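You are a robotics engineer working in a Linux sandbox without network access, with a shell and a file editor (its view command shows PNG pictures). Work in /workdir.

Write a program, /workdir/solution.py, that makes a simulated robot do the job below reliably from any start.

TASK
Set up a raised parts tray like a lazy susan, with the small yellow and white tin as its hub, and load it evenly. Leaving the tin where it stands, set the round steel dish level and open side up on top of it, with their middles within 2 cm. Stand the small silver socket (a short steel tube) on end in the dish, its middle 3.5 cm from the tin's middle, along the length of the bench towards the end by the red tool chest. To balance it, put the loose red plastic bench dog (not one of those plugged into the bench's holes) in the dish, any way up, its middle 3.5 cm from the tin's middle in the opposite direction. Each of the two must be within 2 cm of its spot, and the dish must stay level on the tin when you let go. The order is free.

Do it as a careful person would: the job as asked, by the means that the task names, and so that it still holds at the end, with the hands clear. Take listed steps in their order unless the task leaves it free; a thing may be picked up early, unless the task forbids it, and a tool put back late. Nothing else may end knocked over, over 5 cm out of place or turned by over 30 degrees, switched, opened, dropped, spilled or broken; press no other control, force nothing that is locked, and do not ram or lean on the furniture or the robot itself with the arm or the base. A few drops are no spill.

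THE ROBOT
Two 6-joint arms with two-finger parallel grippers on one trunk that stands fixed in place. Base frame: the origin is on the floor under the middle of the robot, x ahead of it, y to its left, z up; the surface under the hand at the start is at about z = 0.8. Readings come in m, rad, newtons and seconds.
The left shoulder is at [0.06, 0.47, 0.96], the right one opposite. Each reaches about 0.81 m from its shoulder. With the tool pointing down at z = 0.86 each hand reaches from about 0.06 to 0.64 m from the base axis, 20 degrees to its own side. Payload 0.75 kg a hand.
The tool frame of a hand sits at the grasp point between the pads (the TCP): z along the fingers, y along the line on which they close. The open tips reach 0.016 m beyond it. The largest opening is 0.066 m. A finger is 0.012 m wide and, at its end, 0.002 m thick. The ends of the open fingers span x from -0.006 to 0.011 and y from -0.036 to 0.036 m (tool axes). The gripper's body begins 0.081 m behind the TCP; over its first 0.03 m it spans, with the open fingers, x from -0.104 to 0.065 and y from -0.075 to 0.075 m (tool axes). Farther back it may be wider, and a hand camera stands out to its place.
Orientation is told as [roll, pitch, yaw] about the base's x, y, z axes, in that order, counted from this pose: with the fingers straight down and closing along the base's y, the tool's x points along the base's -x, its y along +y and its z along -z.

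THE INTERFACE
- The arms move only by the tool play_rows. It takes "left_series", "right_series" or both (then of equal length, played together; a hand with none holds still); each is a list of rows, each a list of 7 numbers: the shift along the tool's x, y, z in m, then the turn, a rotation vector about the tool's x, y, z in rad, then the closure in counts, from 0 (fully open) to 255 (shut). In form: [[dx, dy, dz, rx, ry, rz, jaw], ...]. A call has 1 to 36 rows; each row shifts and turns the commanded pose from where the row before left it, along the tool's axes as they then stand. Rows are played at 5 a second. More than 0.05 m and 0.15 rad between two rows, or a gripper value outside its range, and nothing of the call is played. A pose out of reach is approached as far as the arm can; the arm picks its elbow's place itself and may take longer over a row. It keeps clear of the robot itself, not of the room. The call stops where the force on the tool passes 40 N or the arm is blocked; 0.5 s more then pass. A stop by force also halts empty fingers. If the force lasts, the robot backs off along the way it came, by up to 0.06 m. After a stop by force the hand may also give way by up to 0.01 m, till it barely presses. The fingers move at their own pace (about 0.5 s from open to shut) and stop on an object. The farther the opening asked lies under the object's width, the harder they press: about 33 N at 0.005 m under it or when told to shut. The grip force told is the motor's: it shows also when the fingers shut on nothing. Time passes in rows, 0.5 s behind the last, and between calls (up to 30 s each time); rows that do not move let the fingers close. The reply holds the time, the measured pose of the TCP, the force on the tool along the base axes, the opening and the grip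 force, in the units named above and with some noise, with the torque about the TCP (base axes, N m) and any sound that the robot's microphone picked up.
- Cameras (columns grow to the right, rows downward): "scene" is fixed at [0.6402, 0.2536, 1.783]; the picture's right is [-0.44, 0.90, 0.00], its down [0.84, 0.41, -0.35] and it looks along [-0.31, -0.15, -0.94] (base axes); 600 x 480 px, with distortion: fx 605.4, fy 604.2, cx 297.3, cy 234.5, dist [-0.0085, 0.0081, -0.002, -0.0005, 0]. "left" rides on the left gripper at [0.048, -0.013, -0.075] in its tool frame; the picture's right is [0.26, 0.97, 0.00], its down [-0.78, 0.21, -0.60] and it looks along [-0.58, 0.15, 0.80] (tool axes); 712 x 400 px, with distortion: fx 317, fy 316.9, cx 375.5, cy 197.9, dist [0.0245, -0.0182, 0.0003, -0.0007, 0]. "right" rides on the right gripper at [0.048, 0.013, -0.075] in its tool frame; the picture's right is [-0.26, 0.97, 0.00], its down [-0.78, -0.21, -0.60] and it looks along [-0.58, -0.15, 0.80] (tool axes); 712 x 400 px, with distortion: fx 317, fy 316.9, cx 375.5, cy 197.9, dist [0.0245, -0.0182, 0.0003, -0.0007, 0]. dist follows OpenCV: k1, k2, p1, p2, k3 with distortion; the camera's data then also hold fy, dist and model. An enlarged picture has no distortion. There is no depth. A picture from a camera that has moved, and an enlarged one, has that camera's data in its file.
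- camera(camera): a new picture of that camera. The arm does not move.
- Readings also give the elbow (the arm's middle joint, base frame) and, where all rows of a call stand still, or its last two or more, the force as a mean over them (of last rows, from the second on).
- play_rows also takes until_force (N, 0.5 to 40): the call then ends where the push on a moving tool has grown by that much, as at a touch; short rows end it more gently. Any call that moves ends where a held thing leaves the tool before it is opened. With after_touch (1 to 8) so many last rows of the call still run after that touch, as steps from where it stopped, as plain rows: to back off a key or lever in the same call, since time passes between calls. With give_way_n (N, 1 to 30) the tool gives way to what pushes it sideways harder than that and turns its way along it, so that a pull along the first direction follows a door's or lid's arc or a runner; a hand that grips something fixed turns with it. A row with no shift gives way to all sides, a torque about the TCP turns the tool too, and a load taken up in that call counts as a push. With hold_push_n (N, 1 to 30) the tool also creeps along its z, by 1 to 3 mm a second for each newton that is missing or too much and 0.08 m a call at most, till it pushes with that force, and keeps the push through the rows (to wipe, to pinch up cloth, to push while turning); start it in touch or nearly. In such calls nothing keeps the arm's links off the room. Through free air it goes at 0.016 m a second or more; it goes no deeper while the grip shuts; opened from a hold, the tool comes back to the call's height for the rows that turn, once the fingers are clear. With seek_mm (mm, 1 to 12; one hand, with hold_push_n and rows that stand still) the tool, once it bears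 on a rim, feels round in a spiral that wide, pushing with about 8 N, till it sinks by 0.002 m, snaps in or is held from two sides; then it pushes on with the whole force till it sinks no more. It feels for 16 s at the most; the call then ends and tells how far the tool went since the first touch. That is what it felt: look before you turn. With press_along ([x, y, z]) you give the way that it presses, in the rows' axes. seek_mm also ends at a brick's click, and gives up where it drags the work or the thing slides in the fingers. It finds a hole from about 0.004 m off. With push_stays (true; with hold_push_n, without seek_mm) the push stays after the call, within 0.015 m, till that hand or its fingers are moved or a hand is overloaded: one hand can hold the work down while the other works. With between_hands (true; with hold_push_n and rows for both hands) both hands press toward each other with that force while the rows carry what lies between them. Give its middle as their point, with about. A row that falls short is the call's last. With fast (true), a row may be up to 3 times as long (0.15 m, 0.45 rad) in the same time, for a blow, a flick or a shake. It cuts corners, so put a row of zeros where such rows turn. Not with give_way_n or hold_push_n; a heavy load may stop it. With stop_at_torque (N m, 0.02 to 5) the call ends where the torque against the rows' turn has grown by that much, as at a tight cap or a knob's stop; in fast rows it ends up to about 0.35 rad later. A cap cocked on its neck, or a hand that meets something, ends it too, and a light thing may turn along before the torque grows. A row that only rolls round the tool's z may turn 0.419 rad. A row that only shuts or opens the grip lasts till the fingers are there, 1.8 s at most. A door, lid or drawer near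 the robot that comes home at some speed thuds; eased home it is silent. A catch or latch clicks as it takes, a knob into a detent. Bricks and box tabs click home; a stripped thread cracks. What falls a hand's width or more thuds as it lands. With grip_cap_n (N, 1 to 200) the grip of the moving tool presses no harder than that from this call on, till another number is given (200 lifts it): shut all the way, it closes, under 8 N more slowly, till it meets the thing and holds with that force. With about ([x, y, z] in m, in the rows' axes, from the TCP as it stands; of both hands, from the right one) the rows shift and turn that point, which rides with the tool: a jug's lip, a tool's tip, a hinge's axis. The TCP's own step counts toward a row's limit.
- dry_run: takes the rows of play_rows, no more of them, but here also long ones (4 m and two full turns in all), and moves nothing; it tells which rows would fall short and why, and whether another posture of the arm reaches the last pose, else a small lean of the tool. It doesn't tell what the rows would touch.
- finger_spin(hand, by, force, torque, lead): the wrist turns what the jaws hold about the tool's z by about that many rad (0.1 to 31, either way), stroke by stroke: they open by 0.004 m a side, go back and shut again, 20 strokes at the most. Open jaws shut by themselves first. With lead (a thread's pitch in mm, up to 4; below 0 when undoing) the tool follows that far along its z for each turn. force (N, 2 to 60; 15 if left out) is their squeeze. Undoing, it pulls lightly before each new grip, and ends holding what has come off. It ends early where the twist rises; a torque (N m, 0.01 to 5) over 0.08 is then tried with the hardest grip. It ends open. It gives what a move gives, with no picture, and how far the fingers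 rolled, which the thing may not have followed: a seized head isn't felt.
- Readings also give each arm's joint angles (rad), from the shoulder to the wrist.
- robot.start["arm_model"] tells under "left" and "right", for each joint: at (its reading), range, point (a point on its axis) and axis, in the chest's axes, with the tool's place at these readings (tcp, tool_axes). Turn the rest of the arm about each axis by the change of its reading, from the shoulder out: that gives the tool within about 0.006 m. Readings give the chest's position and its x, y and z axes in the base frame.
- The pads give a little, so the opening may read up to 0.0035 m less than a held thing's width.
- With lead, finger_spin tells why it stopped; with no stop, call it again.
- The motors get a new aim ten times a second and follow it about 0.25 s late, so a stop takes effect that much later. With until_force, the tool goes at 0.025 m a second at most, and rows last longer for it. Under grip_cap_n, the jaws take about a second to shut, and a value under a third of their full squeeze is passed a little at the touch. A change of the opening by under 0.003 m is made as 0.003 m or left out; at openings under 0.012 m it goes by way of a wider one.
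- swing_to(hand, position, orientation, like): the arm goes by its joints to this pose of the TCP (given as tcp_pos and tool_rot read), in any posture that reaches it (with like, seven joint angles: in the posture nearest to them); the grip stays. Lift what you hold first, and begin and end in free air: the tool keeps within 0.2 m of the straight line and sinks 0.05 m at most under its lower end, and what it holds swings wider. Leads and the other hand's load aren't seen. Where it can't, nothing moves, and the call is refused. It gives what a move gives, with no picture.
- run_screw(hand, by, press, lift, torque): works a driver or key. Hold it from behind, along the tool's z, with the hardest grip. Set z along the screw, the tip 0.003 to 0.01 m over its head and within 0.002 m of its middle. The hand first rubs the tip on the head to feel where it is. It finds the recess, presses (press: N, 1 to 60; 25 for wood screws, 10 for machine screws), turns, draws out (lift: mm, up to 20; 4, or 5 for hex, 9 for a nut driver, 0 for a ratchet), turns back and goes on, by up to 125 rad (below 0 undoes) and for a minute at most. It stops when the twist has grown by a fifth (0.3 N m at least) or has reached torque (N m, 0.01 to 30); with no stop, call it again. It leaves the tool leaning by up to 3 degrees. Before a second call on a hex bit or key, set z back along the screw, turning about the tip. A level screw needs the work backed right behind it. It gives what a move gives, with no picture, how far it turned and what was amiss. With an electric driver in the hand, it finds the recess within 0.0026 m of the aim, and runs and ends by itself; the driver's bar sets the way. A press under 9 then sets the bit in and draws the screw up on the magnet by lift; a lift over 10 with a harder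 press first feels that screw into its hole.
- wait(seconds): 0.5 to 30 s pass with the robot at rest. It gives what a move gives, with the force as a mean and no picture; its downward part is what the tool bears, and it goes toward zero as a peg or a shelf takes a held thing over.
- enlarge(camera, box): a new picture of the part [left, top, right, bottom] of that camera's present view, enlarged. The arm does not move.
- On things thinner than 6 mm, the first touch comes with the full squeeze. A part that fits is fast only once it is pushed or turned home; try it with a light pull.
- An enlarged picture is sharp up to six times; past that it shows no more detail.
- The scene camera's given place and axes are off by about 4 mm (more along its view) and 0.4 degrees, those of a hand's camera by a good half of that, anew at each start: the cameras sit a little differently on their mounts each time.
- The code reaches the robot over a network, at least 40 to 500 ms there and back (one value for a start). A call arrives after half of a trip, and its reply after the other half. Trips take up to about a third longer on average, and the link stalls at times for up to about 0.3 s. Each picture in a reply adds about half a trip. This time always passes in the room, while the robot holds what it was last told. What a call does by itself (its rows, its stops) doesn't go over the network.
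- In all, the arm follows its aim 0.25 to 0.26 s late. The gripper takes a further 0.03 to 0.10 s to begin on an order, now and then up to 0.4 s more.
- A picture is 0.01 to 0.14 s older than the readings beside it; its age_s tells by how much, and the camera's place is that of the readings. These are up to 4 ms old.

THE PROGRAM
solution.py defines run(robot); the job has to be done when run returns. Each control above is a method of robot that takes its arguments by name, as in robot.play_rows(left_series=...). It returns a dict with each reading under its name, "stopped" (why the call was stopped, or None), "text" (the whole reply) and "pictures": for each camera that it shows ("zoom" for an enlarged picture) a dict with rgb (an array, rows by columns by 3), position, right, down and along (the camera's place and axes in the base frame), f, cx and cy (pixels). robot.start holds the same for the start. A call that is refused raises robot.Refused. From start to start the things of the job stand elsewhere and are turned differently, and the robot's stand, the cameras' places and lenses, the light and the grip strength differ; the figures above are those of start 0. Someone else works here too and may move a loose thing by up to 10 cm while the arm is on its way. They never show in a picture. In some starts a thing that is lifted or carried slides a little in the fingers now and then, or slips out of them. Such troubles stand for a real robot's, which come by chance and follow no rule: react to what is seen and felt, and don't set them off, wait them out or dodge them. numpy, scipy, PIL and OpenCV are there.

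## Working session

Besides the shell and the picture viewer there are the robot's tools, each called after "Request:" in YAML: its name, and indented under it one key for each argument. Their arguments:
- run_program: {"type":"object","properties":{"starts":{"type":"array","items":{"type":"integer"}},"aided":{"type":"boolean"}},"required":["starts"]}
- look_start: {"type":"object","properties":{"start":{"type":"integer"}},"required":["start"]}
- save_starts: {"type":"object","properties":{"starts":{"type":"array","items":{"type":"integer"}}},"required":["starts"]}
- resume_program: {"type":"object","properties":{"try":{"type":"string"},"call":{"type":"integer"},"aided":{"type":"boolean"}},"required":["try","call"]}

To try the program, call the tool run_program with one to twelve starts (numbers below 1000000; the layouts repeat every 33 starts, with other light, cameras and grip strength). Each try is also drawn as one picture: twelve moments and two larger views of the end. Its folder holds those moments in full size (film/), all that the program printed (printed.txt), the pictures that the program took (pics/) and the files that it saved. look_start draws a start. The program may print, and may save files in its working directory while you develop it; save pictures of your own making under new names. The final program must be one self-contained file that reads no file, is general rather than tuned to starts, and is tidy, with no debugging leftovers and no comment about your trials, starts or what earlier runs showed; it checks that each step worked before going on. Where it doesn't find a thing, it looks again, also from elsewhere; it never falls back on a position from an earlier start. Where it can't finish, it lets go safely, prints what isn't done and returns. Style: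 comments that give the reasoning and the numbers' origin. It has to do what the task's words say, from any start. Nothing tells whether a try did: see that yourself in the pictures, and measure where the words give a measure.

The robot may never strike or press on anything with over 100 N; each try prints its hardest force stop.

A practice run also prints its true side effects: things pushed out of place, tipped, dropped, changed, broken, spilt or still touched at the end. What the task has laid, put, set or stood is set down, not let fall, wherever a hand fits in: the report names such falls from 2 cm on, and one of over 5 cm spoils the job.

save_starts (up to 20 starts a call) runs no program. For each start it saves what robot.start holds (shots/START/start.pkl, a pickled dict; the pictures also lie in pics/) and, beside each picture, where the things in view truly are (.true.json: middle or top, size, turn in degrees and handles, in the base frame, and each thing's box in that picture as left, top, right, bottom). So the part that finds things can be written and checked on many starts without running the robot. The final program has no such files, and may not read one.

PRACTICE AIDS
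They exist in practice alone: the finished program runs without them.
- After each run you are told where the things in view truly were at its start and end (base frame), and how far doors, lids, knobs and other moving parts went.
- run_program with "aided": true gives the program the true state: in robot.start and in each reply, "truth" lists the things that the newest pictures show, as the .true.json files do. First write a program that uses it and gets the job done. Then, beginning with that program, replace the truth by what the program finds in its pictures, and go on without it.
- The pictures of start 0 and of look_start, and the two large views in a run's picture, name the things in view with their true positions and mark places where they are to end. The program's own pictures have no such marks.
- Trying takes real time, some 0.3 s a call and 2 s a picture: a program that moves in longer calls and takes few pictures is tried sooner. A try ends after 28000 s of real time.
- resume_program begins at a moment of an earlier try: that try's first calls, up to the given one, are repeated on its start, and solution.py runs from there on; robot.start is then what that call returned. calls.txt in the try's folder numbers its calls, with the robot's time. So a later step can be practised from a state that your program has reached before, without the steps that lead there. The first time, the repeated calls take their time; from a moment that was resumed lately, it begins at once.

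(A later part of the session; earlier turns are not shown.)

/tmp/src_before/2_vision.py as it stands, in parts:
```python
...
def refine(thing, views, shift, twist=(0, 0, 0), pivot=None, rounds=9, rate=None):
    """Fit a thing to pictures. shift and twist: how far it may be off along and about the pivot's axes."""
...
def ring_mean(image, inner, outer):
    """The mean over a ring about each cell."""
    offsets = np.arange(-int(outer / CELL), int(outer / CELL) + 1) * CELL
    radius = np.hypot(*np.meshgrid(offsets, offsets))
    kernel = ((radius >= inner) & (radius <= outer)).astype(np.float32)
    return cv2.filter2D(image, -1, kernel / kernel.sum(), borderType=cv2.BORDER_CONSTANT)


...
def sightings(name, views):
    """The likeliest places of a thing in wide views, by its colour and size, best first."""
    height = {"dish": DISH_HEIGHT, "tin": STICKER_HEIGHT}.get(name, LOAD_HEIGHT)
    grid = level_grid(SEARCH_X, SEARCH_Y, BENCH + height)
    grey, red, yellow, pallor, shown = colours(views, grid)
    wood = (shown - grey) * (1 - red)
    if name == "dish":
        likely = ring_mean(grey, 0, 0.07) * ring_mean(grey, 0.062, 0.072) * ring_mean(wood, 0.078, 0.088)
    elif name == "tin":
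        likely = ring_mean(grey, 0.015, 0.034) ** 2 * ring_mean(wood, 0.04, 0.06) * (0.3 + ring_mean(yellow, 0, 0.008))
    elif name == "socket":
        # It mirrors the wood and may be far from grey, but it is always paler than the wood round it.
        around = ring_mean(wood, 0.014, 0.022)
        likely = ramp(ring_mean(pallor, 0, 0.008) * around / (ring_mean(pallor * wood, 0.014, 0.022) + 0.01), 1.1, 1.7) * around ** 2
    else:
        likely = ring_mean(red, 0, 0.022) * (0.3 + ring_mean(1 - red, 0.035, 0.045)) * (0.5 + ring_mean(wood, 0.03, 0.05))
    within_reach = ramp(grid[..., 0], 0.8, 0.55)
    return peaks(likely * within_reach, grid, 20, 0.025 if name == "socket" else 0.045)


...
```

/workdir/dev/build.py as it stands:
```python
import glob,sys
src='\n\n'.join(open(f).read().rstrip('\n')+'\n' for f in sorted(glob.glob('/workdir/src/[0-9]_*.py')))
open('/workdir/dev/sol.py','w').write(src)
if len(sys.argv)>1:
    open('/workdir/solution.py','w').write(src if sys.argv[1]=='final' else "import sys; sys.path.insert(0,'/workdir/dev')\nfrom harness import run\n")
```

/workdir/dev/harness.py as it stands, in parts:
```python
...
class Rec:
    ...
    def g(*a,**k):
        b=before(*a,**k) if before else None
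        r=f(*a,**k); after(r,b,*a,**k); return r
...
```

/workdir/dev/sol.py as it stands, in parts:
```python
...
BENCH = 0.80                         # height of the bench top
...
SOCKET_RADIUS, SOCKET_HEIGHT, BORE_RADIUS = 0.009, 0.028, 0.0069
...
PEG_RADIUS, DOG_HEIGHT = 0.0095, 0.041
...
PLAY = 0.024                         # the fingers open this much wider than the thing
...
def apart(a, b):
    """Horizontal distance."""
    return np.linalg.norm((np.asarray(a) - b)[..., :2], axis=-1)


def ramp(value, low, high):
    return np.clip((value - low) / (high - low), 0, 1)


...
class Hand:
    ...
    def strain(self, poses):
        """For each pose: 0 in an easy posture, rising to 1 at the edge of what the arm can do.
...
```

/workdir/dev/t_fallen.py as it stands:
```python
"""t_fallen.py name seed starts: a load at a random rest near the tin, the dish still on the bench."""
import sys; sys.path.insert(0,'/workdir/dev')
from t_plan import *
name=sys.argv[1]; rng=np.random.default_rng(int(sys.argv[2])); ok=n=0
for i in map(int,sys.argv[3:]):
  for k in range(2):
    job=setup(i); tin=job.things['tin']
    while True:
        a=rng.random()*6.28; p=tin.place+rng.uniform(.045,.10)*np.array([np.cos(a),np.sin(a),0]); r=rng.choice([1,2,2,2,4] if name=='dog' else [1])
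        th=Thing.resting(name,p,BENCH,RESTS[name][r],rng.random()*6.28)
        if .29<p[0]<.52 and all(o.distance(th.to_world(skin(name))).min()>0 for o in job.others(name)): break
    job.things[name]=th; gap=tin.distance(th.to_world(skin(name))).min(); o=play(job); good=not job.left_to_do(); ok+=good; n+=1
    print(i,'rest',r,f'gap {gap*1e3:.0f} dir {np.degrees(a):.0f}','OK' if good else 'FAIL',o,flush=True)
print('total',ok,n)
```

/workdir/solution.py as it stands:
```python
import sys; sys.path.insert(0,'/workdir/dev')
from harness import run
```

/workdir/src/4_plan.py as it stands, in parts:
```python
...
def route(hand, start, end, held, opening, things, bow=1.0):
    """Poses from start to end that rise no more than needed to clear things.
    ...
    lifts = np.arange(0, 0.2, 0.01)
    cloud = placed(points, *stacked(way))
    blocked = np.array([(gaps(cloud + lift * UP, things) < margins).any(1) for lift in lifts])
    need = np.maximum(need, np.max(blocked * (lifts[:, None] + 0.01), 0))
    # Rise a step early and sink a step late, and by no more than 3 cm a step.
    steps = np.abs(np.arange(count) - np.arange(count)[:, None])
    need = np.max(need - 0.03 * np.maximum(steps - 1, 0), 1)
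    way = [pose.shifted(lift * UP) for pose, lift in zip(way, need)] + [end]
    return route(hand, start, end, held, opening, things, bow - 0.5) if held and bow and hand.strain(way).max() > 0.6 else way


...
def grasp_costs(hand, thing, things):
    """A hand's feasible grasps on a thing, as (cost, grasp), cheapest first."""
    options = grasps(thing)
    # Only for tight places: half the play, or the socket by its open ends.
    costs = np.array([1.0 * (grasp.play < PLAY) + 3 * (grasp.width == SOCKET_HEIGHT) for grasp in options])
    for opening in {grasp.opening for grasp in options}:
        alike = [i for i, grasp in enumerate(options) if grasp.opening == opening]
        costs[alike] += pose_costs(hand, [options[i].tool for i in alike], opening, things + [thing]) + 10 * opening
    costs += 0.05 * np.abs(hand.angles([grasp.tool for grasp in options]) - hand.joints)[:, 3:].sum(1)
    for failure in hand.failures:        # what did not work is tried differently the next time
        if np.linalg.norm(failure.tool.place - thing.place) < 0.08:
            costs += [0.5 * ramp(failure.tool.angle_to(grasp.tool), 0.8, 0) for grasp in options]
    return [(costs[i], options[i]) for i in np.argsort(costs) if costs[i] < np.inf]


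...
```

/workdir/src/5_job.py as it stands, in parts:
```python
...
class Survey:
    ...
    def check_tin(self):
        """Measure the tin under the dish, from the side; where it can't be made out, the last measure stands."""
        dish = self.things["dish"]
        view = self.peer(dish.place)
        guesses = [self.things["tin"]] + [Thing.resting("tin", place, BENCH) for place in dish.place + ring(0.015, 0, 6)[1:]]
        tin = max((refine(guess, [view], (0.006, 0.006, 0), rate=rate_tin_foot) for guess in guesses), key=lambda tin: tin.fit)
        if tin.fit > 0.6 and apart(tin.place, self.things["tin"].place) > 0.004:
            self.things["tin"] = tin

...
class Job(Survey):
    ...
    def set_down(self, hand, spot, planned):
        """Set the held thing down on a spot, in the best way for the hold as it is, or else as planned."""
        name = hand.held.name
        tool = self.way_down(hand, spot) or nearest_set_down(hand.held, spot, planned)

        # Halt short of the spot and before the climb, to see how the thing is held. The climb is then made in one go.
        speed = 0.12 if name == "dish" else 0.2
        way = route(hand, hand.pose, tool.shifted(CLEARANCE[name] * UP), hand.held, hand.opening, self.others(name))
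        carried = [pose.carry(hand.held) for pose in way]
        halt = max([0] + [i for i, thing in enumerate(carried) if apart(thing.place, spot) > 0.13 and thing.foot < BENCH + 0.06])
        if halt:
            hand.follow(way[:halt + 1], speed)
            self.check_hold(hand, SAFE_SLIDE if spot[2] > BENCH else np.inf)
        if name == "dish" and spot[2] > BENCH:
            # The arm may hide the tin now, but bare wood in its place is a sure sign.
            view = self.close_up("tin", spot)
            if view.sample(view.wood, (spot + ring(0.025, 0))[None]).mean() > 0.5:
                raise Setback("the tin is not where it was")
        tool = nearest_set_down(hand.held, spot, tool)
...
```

```bash
cd /workdir && python - <<'E'
def sub(path,old,new,count=1):
    s=open(path).read(); assert s.count(old)==1,(path,old,s.count(old))
    open(path,'w').write(s.replace(old,new))
P='src/4_plan.py'
sub(P,'''    # Only for tight places: half the play, or the socket by its open ends.
    costs = np.array([1.0 * (grasp.play < PLAY) + 3 * (grasp.width == SOCKET_HEIGHT) for grasp in options])
''','''    # Only for tight places: half the play, a lying dog by its peg, far from its weight, or the socket by its open ends.
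    costs = np.array([1.0 * (grasp.play < PLAY) + thing.lean * (grasp.width == 2 * PEG_RADIUS)
                      + 3 * (grasp.width == SOCKET_HEIGHT) for grasp in options])
''')
E
export OMP_NUM_THREADS=1; python dev/build.py final; wc solution.py; python -m pyflakes solution.py 2>&1 | head; awk 'length>130' solution.py | wc -l; awk 'length>125 {print FILENAME": "FNR": "length}' solution.py
python - <<'E'
import ast,re,collections
s=open('/workdir/solution.py').read(); t=ast.parse(s)
names=collections.Counter(re.findall(r'[A-Za-z_]\w*',re.sub(r'#.*','',s)))
for n in ast.walk(t):
    if isinstance(n,(ast.FunctionDef,ast.ClassDef)) and names[n.name]<2: print('unused def',n.name)
    if isinstance(n,ast.Name) and isinstance(n.ctx,ast.Store) and names[n.id]<2: print('unused',n.id)
    if isinstance(n,ast.Attribute) and isinstance(n.ctx,ast.Store) and names[n.attr]<2: print('unused attr',n.attr)
    if isinstance(n,ast.alias) and names[(n.asname or n.name).split('.')[-1]]<2: print('unused import',n.name)
E
grep -n -i -E 'trial|start [0-9]|run [0-9]|earlier|debug|truth|open\(|pickle|todo' solution.py; (python dev/t_fallen.py dog 7 1 2 5 8 10 > /tmp/a.txt 2>&1 & python dev/t_fallen.py dog 8 3 6 12 14 17 > /tmp/b.txt 2>&1; wait); cat /tmp/a.txt /tmp/b.txt | cut -c1-200
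```

```text
 1576 10659 82524 solution.py
python3.13: No module named pyflakes
1
solution.py: 580: 133
solution.py: 1051: 126
solution.py: 1279: 127
solution.py: 1502: 129
366:        """How well the picture bears out polylines (trials x points x 3), each from about 0 to 1.
472:    """Maximise rate(trials, fineness) around zero by the cross-entropy method.
482:        trials = np.tile(best, (count, 1))
483:        trials[:, free] += steps * spread[free]
484:        rates = rate(trials, fineness)
486:        best = trials[order[0]]
496:    def poses(trials):
497:        turns = turn(trials[:, 3:] @ pivot.axes.T)
498:        return pivot.to_world(trials[:, :3]) + turns @ (thing.place - pivot.place), turns @ thing.axes
500:    def mean_rate(trials, fineness):
503:        return np.mean([rate(view, *poses(trials), detail * view.pixels_per_metre(thing.place)) for view in views], 0)
1191:        time to time. unlike: an earlier view, from which this one is to differ by 60 degrees.
1 rest 2 gap 32 dir 108 OK  | dish l w2 0.9 t20 s0.0>t20 s0.0 | dog l w19 2.8 t20 s0.2>t20 s0.0 | socket l w18 1.3 t20 s0.3>t20 s0.0 6s
1 rest 1 gap 29 dir 295 OK  | dog r w19 0.6 t10 s0.0>t10 s0.0 HALT [ 0.46 -0.12] | dish l w2 0.9 t20 s0.0>t20 s0.0 | dog r w19 1.1 t20 s0.0>t20 s0.0 | socket l w18 1.3 t20 s0.3>t20 s0.0 7s
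2 rest 1 gap 18 dir 58 OK  | dog l w19 0.5 t 0 s0.0>t 0 s0.0 HALT [0.32 0.2 ] | dish l w2 0.9 t20 s0.0>t20 s0.0 | dog l w19 0.6 t10 s0.0>t10 s0.0 | socket r w18 1.3 t20 s0.1>t20 s0.3 7s
2 rest 1 gap 10 dir 56 OK  | dog l w19 0.7 t 0 s0.0>t 0 s0.0 HALT [0.32 0.2 ] | dish l w2 0.9 t20 s0.0>t20 s0.0 | dog l w19 0.6 t10 s0.0>t10 s0.0 | socket r w18 1.3 t20 s0.1>t20 s0.3 6s
5 rest 2 gap 21 dir 33 OK  | dog r w41 1.3 t 0 s0.0>t 0 s0.0 HALT [ 0.4  -0.26] | dish l w2 0.9 t20 s0.0>t20 s0.0 | dog r w44 1.0 t10 s0.0>t10 s0.0 | socket r w18 0.5 t 0 s0.0>t 0 s0.0 3s
5 rest 2 gap 5 dir 314 OK  | dog r w44 0.8 t 0 s0.0>t 0 s0.0 HALT [ 0.4  -0.26] | dish l w2 0.9 t20 s0.0>t20 s0.0 | dog r w44 1.0 t 0 s0.0>t 0 s0.0 | socket r w18 0.5 t 0 s0.0>t 0 s0.0 3s
8 rest 2 gap 8 dir 139 OK  | dog r w44 1.3 t10 s0.2>t10 s0.0 HALT [ 0.32 -0.26] | dish l w2 0.9 t20 s0.0>t20 s0.0 | dog r w44 1.2 t10 s0.0>t10 s0.0 | socket r w18 0.9 t15 s0.0>t15 s0.3 4s
8 rest 2 gap 9 dir 294 OK  | dog r w44 1.0 t10 s0.0>t10 s0.0 HALT [ 0.4 -0.2] | dish l w2 0.9 t20 s0.0>t20 s0.0 | dog r w44 1.1 t10 s0.0>t10 s0.0 | socket r w18 0.9 t15 s0.0>t15 s0.3 4s
10 rest 2 gap 12 dir 54 OK  | dog l w44 1.0 t10 s0.0>t10 s0.0 HALT [0.46 0.08] | dish l w2 0.9 t20 s0.0>t20 s0.0 | dog l w44 1.0 t10 s0.0>t10 s0.0 | socket r w18 1.1 t20 s0.0>t20 s0.0 4s
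10 rest 2 gap 41 dir 35 OK  | dog l w41 0.9 t10 s0.0>t10 s0.0 HALT [0.46 0.08] | dish l w2 0.9 t20 s0.0>t20 s0.0 | dog l w41 1.5 t15 s0.0>t15 s0.5 | socket r w18 1.1 t20 s0.0>t20 s0.0 4s
total 10 10
3 rest 1 gap 38 dir 118 OK  | dish l w2 0.9 t20 s0.0>t20 s0.0 | dog l w19 0.8 t10 s0.0>t10 s0.0 | socket r w18 2.0 t28 s0.0>t28 s0.5 3s
3 rest 2 gap 2 dir 313 OK  | dog r w19 3.4 t28 s0.1>t28 s0.0 HALT [ 0.4  -0.06] | dish l w2 0.9 t20 s0.0>t20 s0.0 | dog r w44 1.6 t20 s0.0>t20 s0.2 | socket r w18 1.9 t28 s0.0>t28 s0.5 4s
6 rest 1 gap 17 dir 293 OK  | dog r w19 0.7 t 0 s0.0>t 0 s0.0 HALT [0.32 0.  ] | dish l w2 1.9 t25 s0.0>t25 s0.6 | dog r w19 0.6 t10 s0.0>t10 s0.0 | socket r w18 0.9 t10 s0.0>t10 s0.2 4s
6 rest 2 gap 21 dir 217 OK  | dog r w44 0.8 t 0 s0.0>t 0 s0.0 HALT [0.32 0.  ] | dish l w2 1.9 t25 s0.0>t25 s0.6 | dog r w44 1.3 t 0 s0.0>t 0 s0.0 | socket r w18 0.9 t10 s0.0>t10 s0.2 6s
12 rest 4 gap 10 dir 54 OK  | dog r w27 1.1 t15 s0.0>t15 s0.0 HALT [ 0.32 -0.02] | dish r w2 0.9 t20 s0.0>t20 s-0.0 | dog r w27 0.8 t 0 s0.0>t 0 s0.0 | socket r w18 0.5 t 0 s0.0>t 0 s0.0 3s
12 rest 2 gap 8 dir 65 OK  | dog r w44 0.8 t 0 s0.0>t 0 s0.0 HALT [ 0.36 -0.08] | dish r w2 0.9 t20 s0.0>t20 s-0.0 | dog r w44 0.8 t 0 s0.0>t 0 s0.0 | socket r w18 0.5 t 0 s0.0>t 0 s0.0 3s
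14 rest 1 gap 9 dir 222 OK  | dog r w19 0.5 t 0 s0.0>t 0 s0.0 HALT [ 0.32 -0.12] | dish l w2 0.9 t20 s0.0>t20 s0.0 | dog r w19 1.0 t10 s0.0>t10 s0.2 | socket r w18 1.7 t20 s0.0>t20 s0.5 3s
14 rest 2 gap 3 dir 48 OK  | dog l w41n 4.2 t20 s0.3>t20 s0.7 HALT [ 0.32 -0.12] | dish l w2 0.9 t20 s0.0>t20 s0.0 | dog r w44 1.6 t20 s0.0>t20 s0.0 | socket r w18 1.7 t20 s0.0>t20 s0.5 3s
17 rest 2 gap 11 dir 132 OK  | dog r w41 0.9 t 0 s0.0>t 0 s0.0 HALT [0.32 0.  ] | dish r w2 0.9 t20 s0.1>t20 s0.0 | dog r w44 0.8 t 0 s0.0>t 0 s0.0 | socket r w18 0.5 t 0 s0.0>t 0 s0.0 4s
17 rest 2 gap 32 dir 19 OK  | dog r w44 0.9 t 0 s0.0>t 0 s0.0 HALT [0.32 0.  ] | dish r w2 0.9 t20 s0.1>t20 s0.0 | dog r w44 0.9 t 0 s0.0>t 0 s0.0 | socket r w18 0.5 t 0 s0.0>t 0 s0.0 3s
total 10 10
```

```bash
cd /workdir && python - <<'E'
import re
def sub(path,old,new):
    s=open(path).read(); assert s.count(old)==1,(path,old,s.count(old))
    open(path,'w').write(s.replace(old,new))
V='src/2_vision.py'; P='src/4_plan.py'; J='src/5_job.py'
s=open(V).read(); open(V,'w').write(re.sub(r'\btrials\b','samples',s))
sub(V,'''        likely = ramp(ring_mean(pallor, 0, 0.008) * around / (ring_mean(pallor * wood, 0.014, 0.022) + 0.01), 1.1, 1.7) * around ** 2
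''','''        contrast = ring_mean(pallor, 0, 0.008) * around / (ring_mean(pallor * wood, 0.014, 0.022) + 0.01)
        likely = ramp(contrast, 1.1, 1.7) * around ** 2
''')
sub(P,'''    return route(hand, start, end, held, opening, things, bow - 0.5) if held and bow and hand.strain(way).max() > 0.6 else way
''','''    if held and bow and hand.strain(way).max() > 0.6:
        return route(hand, start, end, held, opening, things, bow - 0.5)
    return way
''')
sub(J,'''        tin = max((refine(guess, [view], (0.006, 0.006, 0), rate=rate_tin_foot) for guess in guesses), key=lambda tin: tin.fit)
''','''        tin = max((refine(guess, [view], (0.006, 0.006, 0), rate=rate_tin_foot) for guess in guesses),
                  key=lambda tin: tin.fit)
''')
sub(J,'''        halt = max([0] + [i for i, thing in enumerate(carried) if apart(thing.place, spot) > 0.13 and thing.foot < BENCH + 0.06])
''','''        halt = max((i for i, thing in enumerate(carried) if apart(thing.place, spot) > 0.13 and thing.foot < BENCH + 0.06),
                   default=0)
''')
E
export OMP_NUM_THREADS=1; python dev/build.py final; python -c "import solution; print(solution.run)"; rm -rf __pycache__; grep -n 'import' solution.py; cp solution.py dev/final_v2.py; md5sum solution.py; ls dev/scenario.py 2>&1
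cat > dev/judge.py <<'E'
"""judge.py: paste 'start dish tin socket dog' end middles to get the task's measures."""
import sys,numpy as np
for l in sys.stdin:
    if not l.strip(): continue
    n,*v=l.replace(',',' ').split(); t0,d,t,s,g=np.array(v,float).reshape(5,3)*1e3; o=np.array([0,35])
    print(n,f"tin moved {np.hypot(*(t-t0)[:2]):.0f} | dish off {np.hypot(*(d-t)[:2]):.0f} z {d[2]:.0f} | socket off {np.hypot(*(s[:2]-t[:2]-o)):.0f} z {s[2]:.0f} | dog off {np.hypot(*(g[:2]-t[:2]+o)):.0f} z {g[2]:.0f}")
E
```

```text
<function run at 0x7f621fd2bec0>
13:import copy
14:import functools
15:import itertools
16:from dataclasses import dataclass, field, replace
18:import cv2
19:import numpy as np
20:from scipy.optimize import approx_fprime, least_squares
21:from scipy.spatial.transform import Rotation
939ec9ee28412f79e6bbb3deebd50e21  solution.py
ls: cannot access 'dev/scenario.py': No such file or directory
```

Request:
run_program:
  starts: [20,21,22,23,24]

```text
start 20: the program ran to its end; ended at 205 s after 122 calls; force stops 0; side effects: none; picture: runs/029_start20/film.png
truly, at the start (base frame, m): steel parts dish middle [0.371, 0.239, 0.821], turned -29.0 degrees; small wax polish tin middle [0.459, -0.084, 0.836], turned -90.0 degrees; thirteen millimetre socket middle [0.527, -0.237, 0.814], turned 154.0 degrees; bench dog middle [0.38, -0.213, 0.82], turned 32.0 degrees; left vice crank middle [0.353, -0.051, 0.739], turned to 0.0 degrees (shut -144.0, open 4680.0); marker cap middle [0.605, 0.165, 0.81], turned 5.0 degrees; marker pen middle [0.6, 0.216, 0.809], turned 5.0 degrees
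truly, at the end (base frame, m): steel parts dish middle [0.462, -0.086, 0.893], turned 4.0 degrees; small wax polish tin middle [0.46, -0.085, 0.836], turned -91.0 degrees; thirteen millimetre socket middle [0.459, -0.048, 0.9], turned 113.0 degrees; bench dog middle [0.457, -0.12, 0.906], turned 45.0 degrees
truly, parts that move: left vice crank turns from -144 (shut) to 4680 (open) degrees: 0 at the start, 0 to 0 on the way, 0 at the end; vice jaw slides from -2 (shut) to 65 (open) mm: 0 at the start, 0 to 0 on the way, 0 at the end
The dish is on the tin, with the socket and the dog at their spots.

start 21: the program ran to its end; ended at 241 s after 159 calls; force stops 0; side effects: none; picture: runs/029_start21/film.png
truly, at the start (base frame, m): steel parts dish middle [0.495, 0.317, 0.821], turned 132.0 degrees; small wax polish tin middle [0.393, 0.135, 0.836], turned -90.0 degrees; thirteen millimetre socket middle [0.518, -0.156, 0.814], turned -49.0 degrees; bench dog middle [0.571, -0.17, 0.82], turned -7.0 degrees; left vice crank middle [0.403, -0.001, 0.739], turned to 0.0 degrees (shut -144.0, open 4680.0)
truly, at the end (base frame, m): steel parts dish middle [0.393, 0.135, 0.893], turned 110.0 degrees; thirteen millimetre socket middle [0.395, 0.171, 0.9], turned 46.0 degrees; bench dog middle [0.392, 0.098, 0.906], turned 60.0 degrees
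truly, parts that move: left vice crank turns from -144 (shut) to 4680 (open) degrees: 0 at the start, 0 to 0 on the way, 0 at the end; vice jaw slides from -2 (shut) to 65 (open) mm: 0 at the start, 0 to 0 on the way, 0 at the end
The dish is on the tin, with the socket and the dog at their spots.

start 22: the program ran to its end; ended at 181 s after 122 calls; force stops 0; side effects: none; picture: runs/029_start22/film.png
truly, at the start (base frame, m): steel parts dish middle [0.43, 0.478, 0.821], turned -23.0 degrees; small wax polish tin middle [0.47, 0.199, 0.836], turned -90.0 degrees; thirteen millimetre socket middle [0.502, -0.018, 0.814], turned -104.0 degrees; bench dog middle [0.362, -0.05, 0.82], turned 142.0 degrees; left vice crank middle [0.353, 0.049, 0.739], turned to 0.0 degrees (shut -144.0, open 4680.0); marker pen middle [0.6, 0.316, 0.809], turned 5.0 degrees; marker cap middle [0.605, 0.265, 0.81], turned 5.0 degrees; sanding block middle [0.625, 0.455, 0.815], turned -82.0 degrees
truly, at the end (base frame, m): steel parts dish middle [0.472, 0.2, 0.893], turned -71.0 degrees; thirteen millimetre socket middle [0.471, 0.233, 0.9], turned -1.0 degrees; bench dog middle [0.468, 0.165, 0.906], turned 135.0 degrees
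truly, parts that move: left vice crank turns from -144 (shut) to 4680 (open) degrees: 0 at the start, 0 to 0 on the way, 0 at the end; vice jaw slides from -2 (shut) to 65 (open) mm: 0 at the start, 0 to 0 on the way, 0 at the end
The dish is on the tin, with the socket and the dog at their spots.

start 23: the program ran to its end; ended at 309 s after 184 calls; force stops 0; side effects: none; picture: runs/029_start23/film.png
truly, at the start (base frame, m): steel parts dish middle [0.406, 0.328, 0.821], turned 167.0 degrees; small wax polish tin middle [0.491, 0.028, 0.836], turned -90.0 degrees; thirteen millimetre socket middle [0.514, -0.209, 0.814], turned -169.0 degrees; bench dog middle [0.467, -0.111, 0.82], turned -115.0 degrees; left vice crank middle [0.353, 0.049, 0.739], turned to 0.0 degrees (shut -144.0, open 4680.0); marker cap middle [0.605, 0.265, 0.81], turned 5.0 degrees; marker pen middle [0.6, 0.316, 0.809], turned 5.0 degrees; vice jaw middle [0.676, -0.267, 0.789], slid to 0.0 (shut -0.002, open 0.065)
truly, at the end (base frame, m): steel parts dish middle [0.495, 0.026, 0.893], turned 128.0 degrees; small wax polish tin middle [0.492, 0.027, 0.836], turned -90.0 degrees; thirteen millimetre socket middle [0.493, 0.061, 0.9], turned -135.0 degrees; bench dog middle [0.489, -0.011, 0.906], turned -120.0 degrees
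truly, parts that move: left vice crank turns from -144 (shut) to 4680 (open) degrees: 0 at the start, 0 to 0 on the way, 0 at the end; vice jaw slides from -2 (shut) to 65 (open) mm: 0 at the start, 0 to 0 on the way, 0 at the end; right vice crank turns from -144 (shut) to 4680 (open) degrees: 0 at the start, 0 to 0 on the way, 0 at the end
Setback: the socket is not where it was.
The dish is on the tin, with the socket and the dog at their spots.

start 24: the program ran to its end; ended at 188 s after 121 calls; force stops 0; side effects: none; picture: runs/029_start24/film.png
truly, at the start (base frame, m): steel parts dish middle [0.474, 0.109, 0.821], turned 168.0 degrees; small wax polish tin middle [0.494, -0.219, 0.836], turned -90.0 degrees; thirteen millimetre socket middle [0.522, -0.325, 0.814], turned -41.0 degrees; bench dog middle [0.375, -0.498, 0.82], turned 18.0 degrees; left vice crank middle [0.353, -0.051, 0.739], turned to 0.0 degrees (shut -144.0, open 4680.0); marker cap middle [0.605, 0.165, 0.81], turned 5.0 degrees; marker pen middle [0.6, 0.216, 0.809], turned 5.0 degrees
truly, at the end (base frame, m): steel parts dish middle [0.496, -0.217, 0.893], turned 139.0 degrees; small wax polish tin middle [0.495, -0.218, 0.836], turned -89.0 degrees; thirteen millimetre socket middle [0.498, -0.183, 0.9], turned -30.0 degrees; bench dog middle [0.494, -0.255, 0.906], turned 75.0 degrees
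truly, parts that move: left vice crank turns from -144 (shut) to 4680 (open) degrees: 0 at the start, 0 to 0 on the way, 0 at the end; vice jaw slides from -2 (shut) to 65 (open) mm: 0 at the start, 0 to 0 on the way, 0 at the end; right vice crank turns from -144 (shut) to 4680 (open) degrees: 0 at the start, 0 to 0 on the way, 0 at the end
The dish is on the tin, with the socket and the dog at their spots.
```

Request:
run_program:
  starts: [25,26,27,28,29]

```text
start 25: the program ran to its end; ended at 201 s after 144 calls; force stops 0; side effects: none; picture: runs/030_start25/film.png
truly, at the start (base frame, m): steel parts dish middle [0.388, 0.195, 0.821], turned 6.0 degrees; small wax polish tin middle [0.308, -0.043, 0.836], turned -90.0 degrees; thirteen millimetre socket middle [0.415, -0.24, 0.814], turned 86.0 degrees; bench dog middle [0.323, -0.213, 0.82], turned 99.0 degrees; left vice crank middle [0.353, -0.001, 0.739], turned to 0.0 degrees (shut -144.0, open 4680.0); marker cap middle [0.605, 0.215, 0.81], turned 5.0 degrees; marker pen middle [0.6, 0.266, 0.809], turned 5.0 degrees; vice jaw middle [0.676, -0.317, 0.789], slid to 0.0 (shut -0.002, open 0.065)
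truly, at the end (base frame, m): steel parts dish middle [0.308, -0.044, 0.893], turned -53.0 degrees; small wax polish tin middle [0.308, -0.043, 0.836], turned -89.0 degrees; thirteen millimetre socket middle [0.309, -0.007, 0.9], turned 94.0 degrees; bench dog middle [0.308, -0.076, 0.906], turned 105.0 degrees
truly, parts that move: left vice crank turns from -144 (shut) to 4680 (open) degrees: 0 at the start, 0 to 0 on the way, 0 at the end; vice jaw slides from -2 (shut) to 65 (open) mm: 0 at the start, 0 to 0 on the way, 0 at the end; right vice crank turns from -144 (shut) to 4680 (open) degrees: 0 at the start, 0 to 0 on the way, 0 at the end
Setback: the socket is not where it was.
The dish is on the tin, with the socket and the dog at their spots.

start 26: the program ran to its end; ended at 464 s after 276 calls; force stops 0; side effects: none; picture: runs/030_start26/film.png
truly, at the start (base frame, m): steel parts dish middle [0.462, 0.324, 0.821], turned 74.0 degrees; small wax polish tin middle [0.355, 0.091, 0.836], turned -90.0 degrees; thirteen millimetre socket middle [0.507, 0.048, 0.814], turned -31.0 degrees; bench dog middle [0.433, 0.006, 0.82], turned -148.0 degrees; left vice crank middle [0.353, -0.001, 0.739], turned to 0.0 degrees (shut -144.0, open 4680.0); marker pen middle [0.6, 0.266, 0.809], turned 5.0 degrees; marker cap middle [0.605, 0.215, 0.81], turned 5.0 degrees; sanding block middle [0.625, 0.405, 0.815], turned -82.0 degrees
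truly, at the end (base frame, m): steel parts dish middle [0.353, 0.092, 0.893], turned 52.0 degrees; small wax polish tin middle [0.355, 0.092, 0.836], turned -89.0 degrees; thirteen millimetre socket middle [0.356, 0.128, 0.9], turned -84.0 degrees; bench dog middle [0.354, 0.059, 0.906], turned -143.0 degrees
truly, parts that move: left vice crank turns from -144 (shut) to 4680 (open) degrees: 0 at the start, 0 to 0 on the way, 0 at the end; vice jaw slides from -2 (shut) to 65 (open) mm: 0 at the start, 0 to 0 on the way, 0 at the end; right vice crank turns from -144 (shut) to 4680 (open) degrees: 0 at the start, 0 to 0 on the way, 0 at the end
Setback: the left arm was stopped: stopped in row 1 (left hand): the held thing left the tool; the commanded pose is now the measured one.
Setback: the right arm was stopped: stopped in row 14 (right hand): the held thing left the tool; the commanded pose is now the measured one.
Setback: the right arm was stopped: stopped in row 16 (right hand): the held thing left the tool; the commanded pose is now the measured one.
The dish is on the tin, with the socket and the dog at their spots.

start 27: the program ran to its end; ended at 188 s after 133 calls; force stops 0; side effects: none; picture: runs/030_start27/film.png
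truly, at the start (base frame, m): steel parts dish middle [0.43, 0.281, 0.821], turned 64.0 degrees; small wax polish tin middle [0.399, 0.019, 0.836], turned -90.0 degrees; thirteen millimetre socket middle [0.484, -0.263, 0.814], turned 13.0 degrees; bench dog middle [0.36, -0.283, 0.82], turned 140.0 degrees; left vice crank middle [0.403, -0.001, 0.739], turned to 0.0 degrees (shut -144.0, open 4680.0); marker cap middle [0.655, 0.215, 0.81], turned 5.0 degrees; marker pen middle [0.65, 0.266, 0.809], turned 5.0 degrees
truly, at the end (base frame, m): steel parts dish middle [0.401, 0.018, 0.893], turned 37.0 degrees; small wax polish tin middle [0.4, 0.019, 0.836], turned -91.0 degrees; thirteen millimetre socket middle [0.399, 0.056, 0.9], turned 28.0 degrees; bench dog middle [0.399, -0.015, 0.906], turned 90.0 degrees
truly, parts that move: left vice crank turns from -144 (shut) to 4680 (open) degrees: 0 at the start, 0 to 0 on the way, 0 at the end; vice jaw slides from -2 (shut) to 65 (open) mm: 0 at the start, 0 to 0 on the way, 0 at the end; right vice crank turns from -144 (shut) to 4680 (open) degrees: 0 at the start, 0 to 0 on the way, 0 at the end
The dish is on the tin, with the socket and the dog at their spots.

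start 28: the program ran to its end; ended at 248 s after 158 calls; force stops 0; side effects: none; picture: runs/030_start28/film.png
truly, at the start (base frame, m): steel parts dish middle [0.432, 0.042, 0.821], turned 121.0 degrees; small wax polish tin middle [0.456, -0.163, 0.836], turned -90.0 degrees; thirteen millimetre socket middle [0.575, -0.211, 0.814], turned 68.0 degrees; bench dog middle [0.469, -0.436, 0.82], turned 101.0 degrees; left vice crank middle [0.403, 0.049, 0.739], turned to 0.0 degrees (shut -144.0, open 4680.0); right vice crank middle [0.403, -0.582, 0.739], turned to 0.0 degrees (shut -144.0, open 4680.0); vice jaw middle [0.726, -0.267, 0.789], slid to 0.0 (shut -0.002, open 0.065)
truly, at the end (base frame, m): steel parts dish middle [0.461, -0.163, 0.893], turned 113.0 degrees; small wax polish tin middle [0.457, -0.163, 0.836], turned -90.0 degrees; thirteen millimetre socket middle [0.456, -0.126, 0.9], turned 90.0 degrees; bench dog middle [0.456, -0.196, 0.906], turned 105.0 degrees
truly, parts that move: left vice crank turns from -144 (shut) to 4680 (open) degrees: 0 at the start, 0 to 0 on the way, 0 at the end; right vice crank turns from -144 (shut) to 4680 (open) degrees: 0 at the start, 0 to 0 on the way, 0 at the end; vice jaw slides from -2 (shut) to 65 (open) mm: 0 at the start, 0 to 0 on the way, 0 at the end
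The dish is on the tin, with the socket and the dog at their spots.

start 29: the program ran to its end; ended at 531 s after 338 calls; force stops 0; side effects: none; picture: runs/030_start29/film.png
truly, at the start (base frame, m): steel parts dish middle [0.488, 0.367, 0.821], turned -177.0 degrees; small wax polish tin middle [0.34, 0.122, 0.836], turned -90.0 degrees; thirteen millimetre socket middle [0.521, -0.065, 0.814], turned -43.0 degrees; bench dog middle [0.454, -0.048, 0.82], turned 57.0 degrees; left vice crank middle [0.353, 0.049, 0.739], turned to 0.0 degrees (shut -144.0, open 4680.0); marker pen middle [0.6, 0.316, 0.809], turned 5.0 degrees; marker cap middle [0.605, 0.265, 0.81], turned 5.0 degrees; sanding block middle [0.625, 0.455, 0.815], turned -82.0 degrees
truly, at the end (base frame, m): steel parts dish middle [0.34, 0.121, 0.893], turned 160.0 degrees; thirteen millimetre socket middle [0.342, 0.159, 0.9], turned -50.0 degrees; bench dog middle [0.339, 0.086, 0.906], turned 74.0 degrees
truly, parts that move: left vice crank turns from -144 (shut) to 4680 (open) degrees: 0 at the start, 0 to 0 on the way, 0 at the end; vice jaw slides from -2 (shut) to 65 (open) mm: 0 at the start, 0 to 0 on the way, 0 at the end
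Setback: the left arm was stopped: stopped in row 7 (left hand): the held thing left the tool; the commanded pose is now the measured one.
Setback: the left arm was stopped: stopped in row 6 (left hand): the held thing left the tool; the commanded pose is now the measured one.
Setback: the left arm was stopped: stopped in row 7 (left hand): the held thing left the tool; the commanded pose is now the measured one.
Setback: the right arm was stopped: stopped in row 6 (right hand): the held thing left the tool; the commanded pose is now the measured one.
The dish is on the tin, with the socket and the dog at their spots.
```

View /workdir/runs/029_start21/film.png

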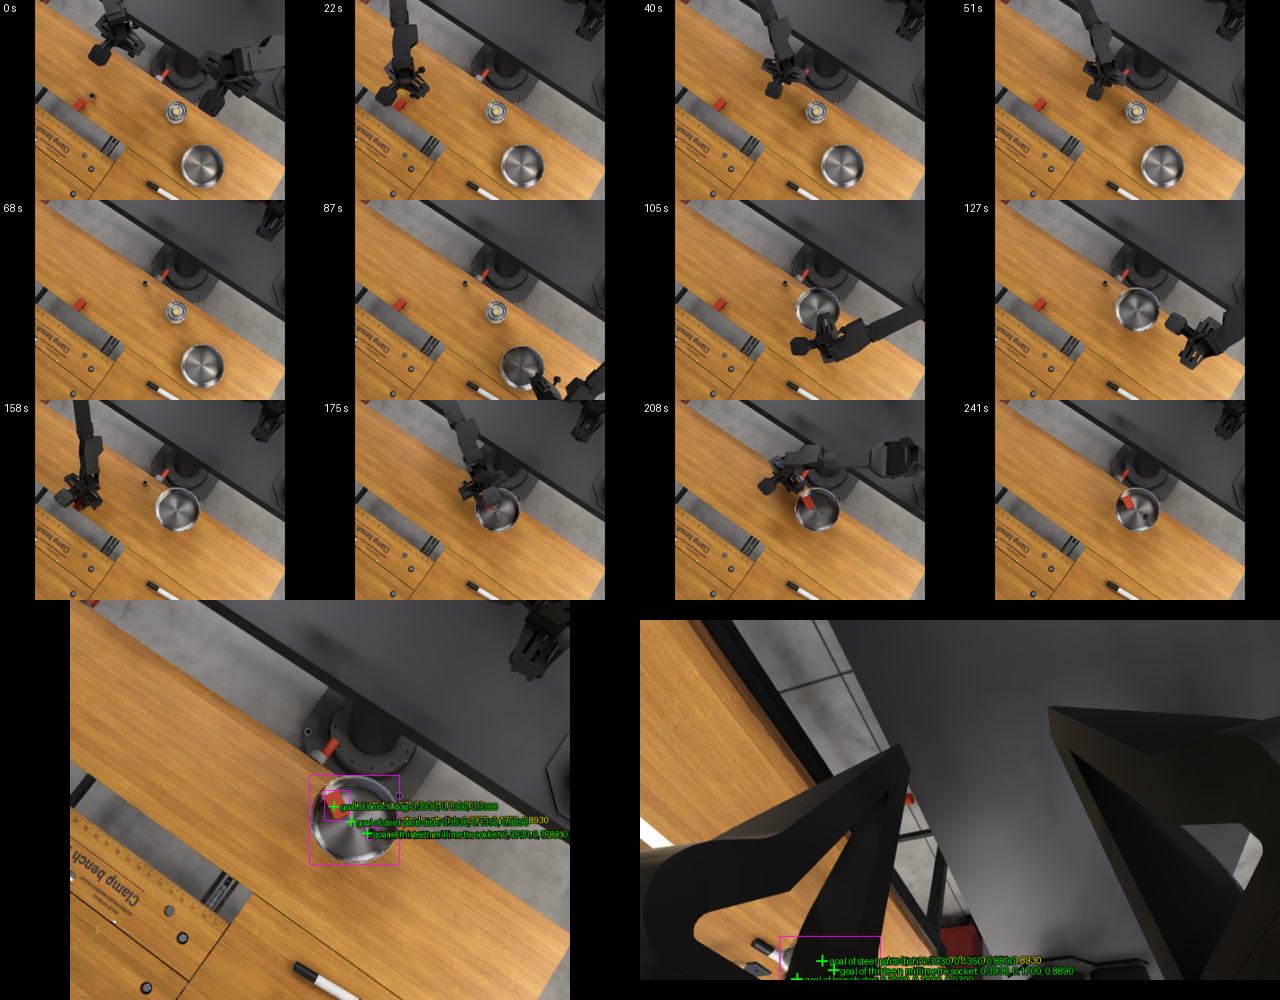

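```bash
cd /workdir && md5sum solution.py dev/final_v2.py && wc -l solution.py && ls runs | tail -20 && ls dev
```

```text
939ec9ee28412f79e6bbb3deebd50e21  solution.py
939ec9ee28412f79e6bbb3deebd50e21  dev/final_v2.py
1581 solution.py
027_start231
027_start237
027_start240
027_start241
027_start246
027_start248
028_start11
028_start12
028_start2
028_start5
029_start20
029_start21
029_start22
029_start23
029_start24
030_start25
030_start26
030_start27
030_start28
030_start29
__pycache__
base.py
brief.sh
build.py
crop.py
final_v1.py
final_v2.py
fric.py
harness.py
idn.py
idn2.py
judge.py
kin.py
mkset.py
reg0.py
reg1.py
scenario_bounce.py
scenario_dishdrop.py
scenario_drops.py
scenario_putdown.py
set.pkl
sheet.py
show.py
sol.py
t_all.py
t_coarse.py
t_col.py
t_conf.py
t_dog.py
t_edge.py
t_empty.py
t_fallen.py
t_false.py
t_hold.py
t_indish.py
t_light.py
t_lying.py
t_mask.py
t_mem.py
t_plan.py
t_prof.py
t_reg.py
t_route.py
t_sight.py
t_sock.py
t_standmap.py
t_tin.py
tips.py
```

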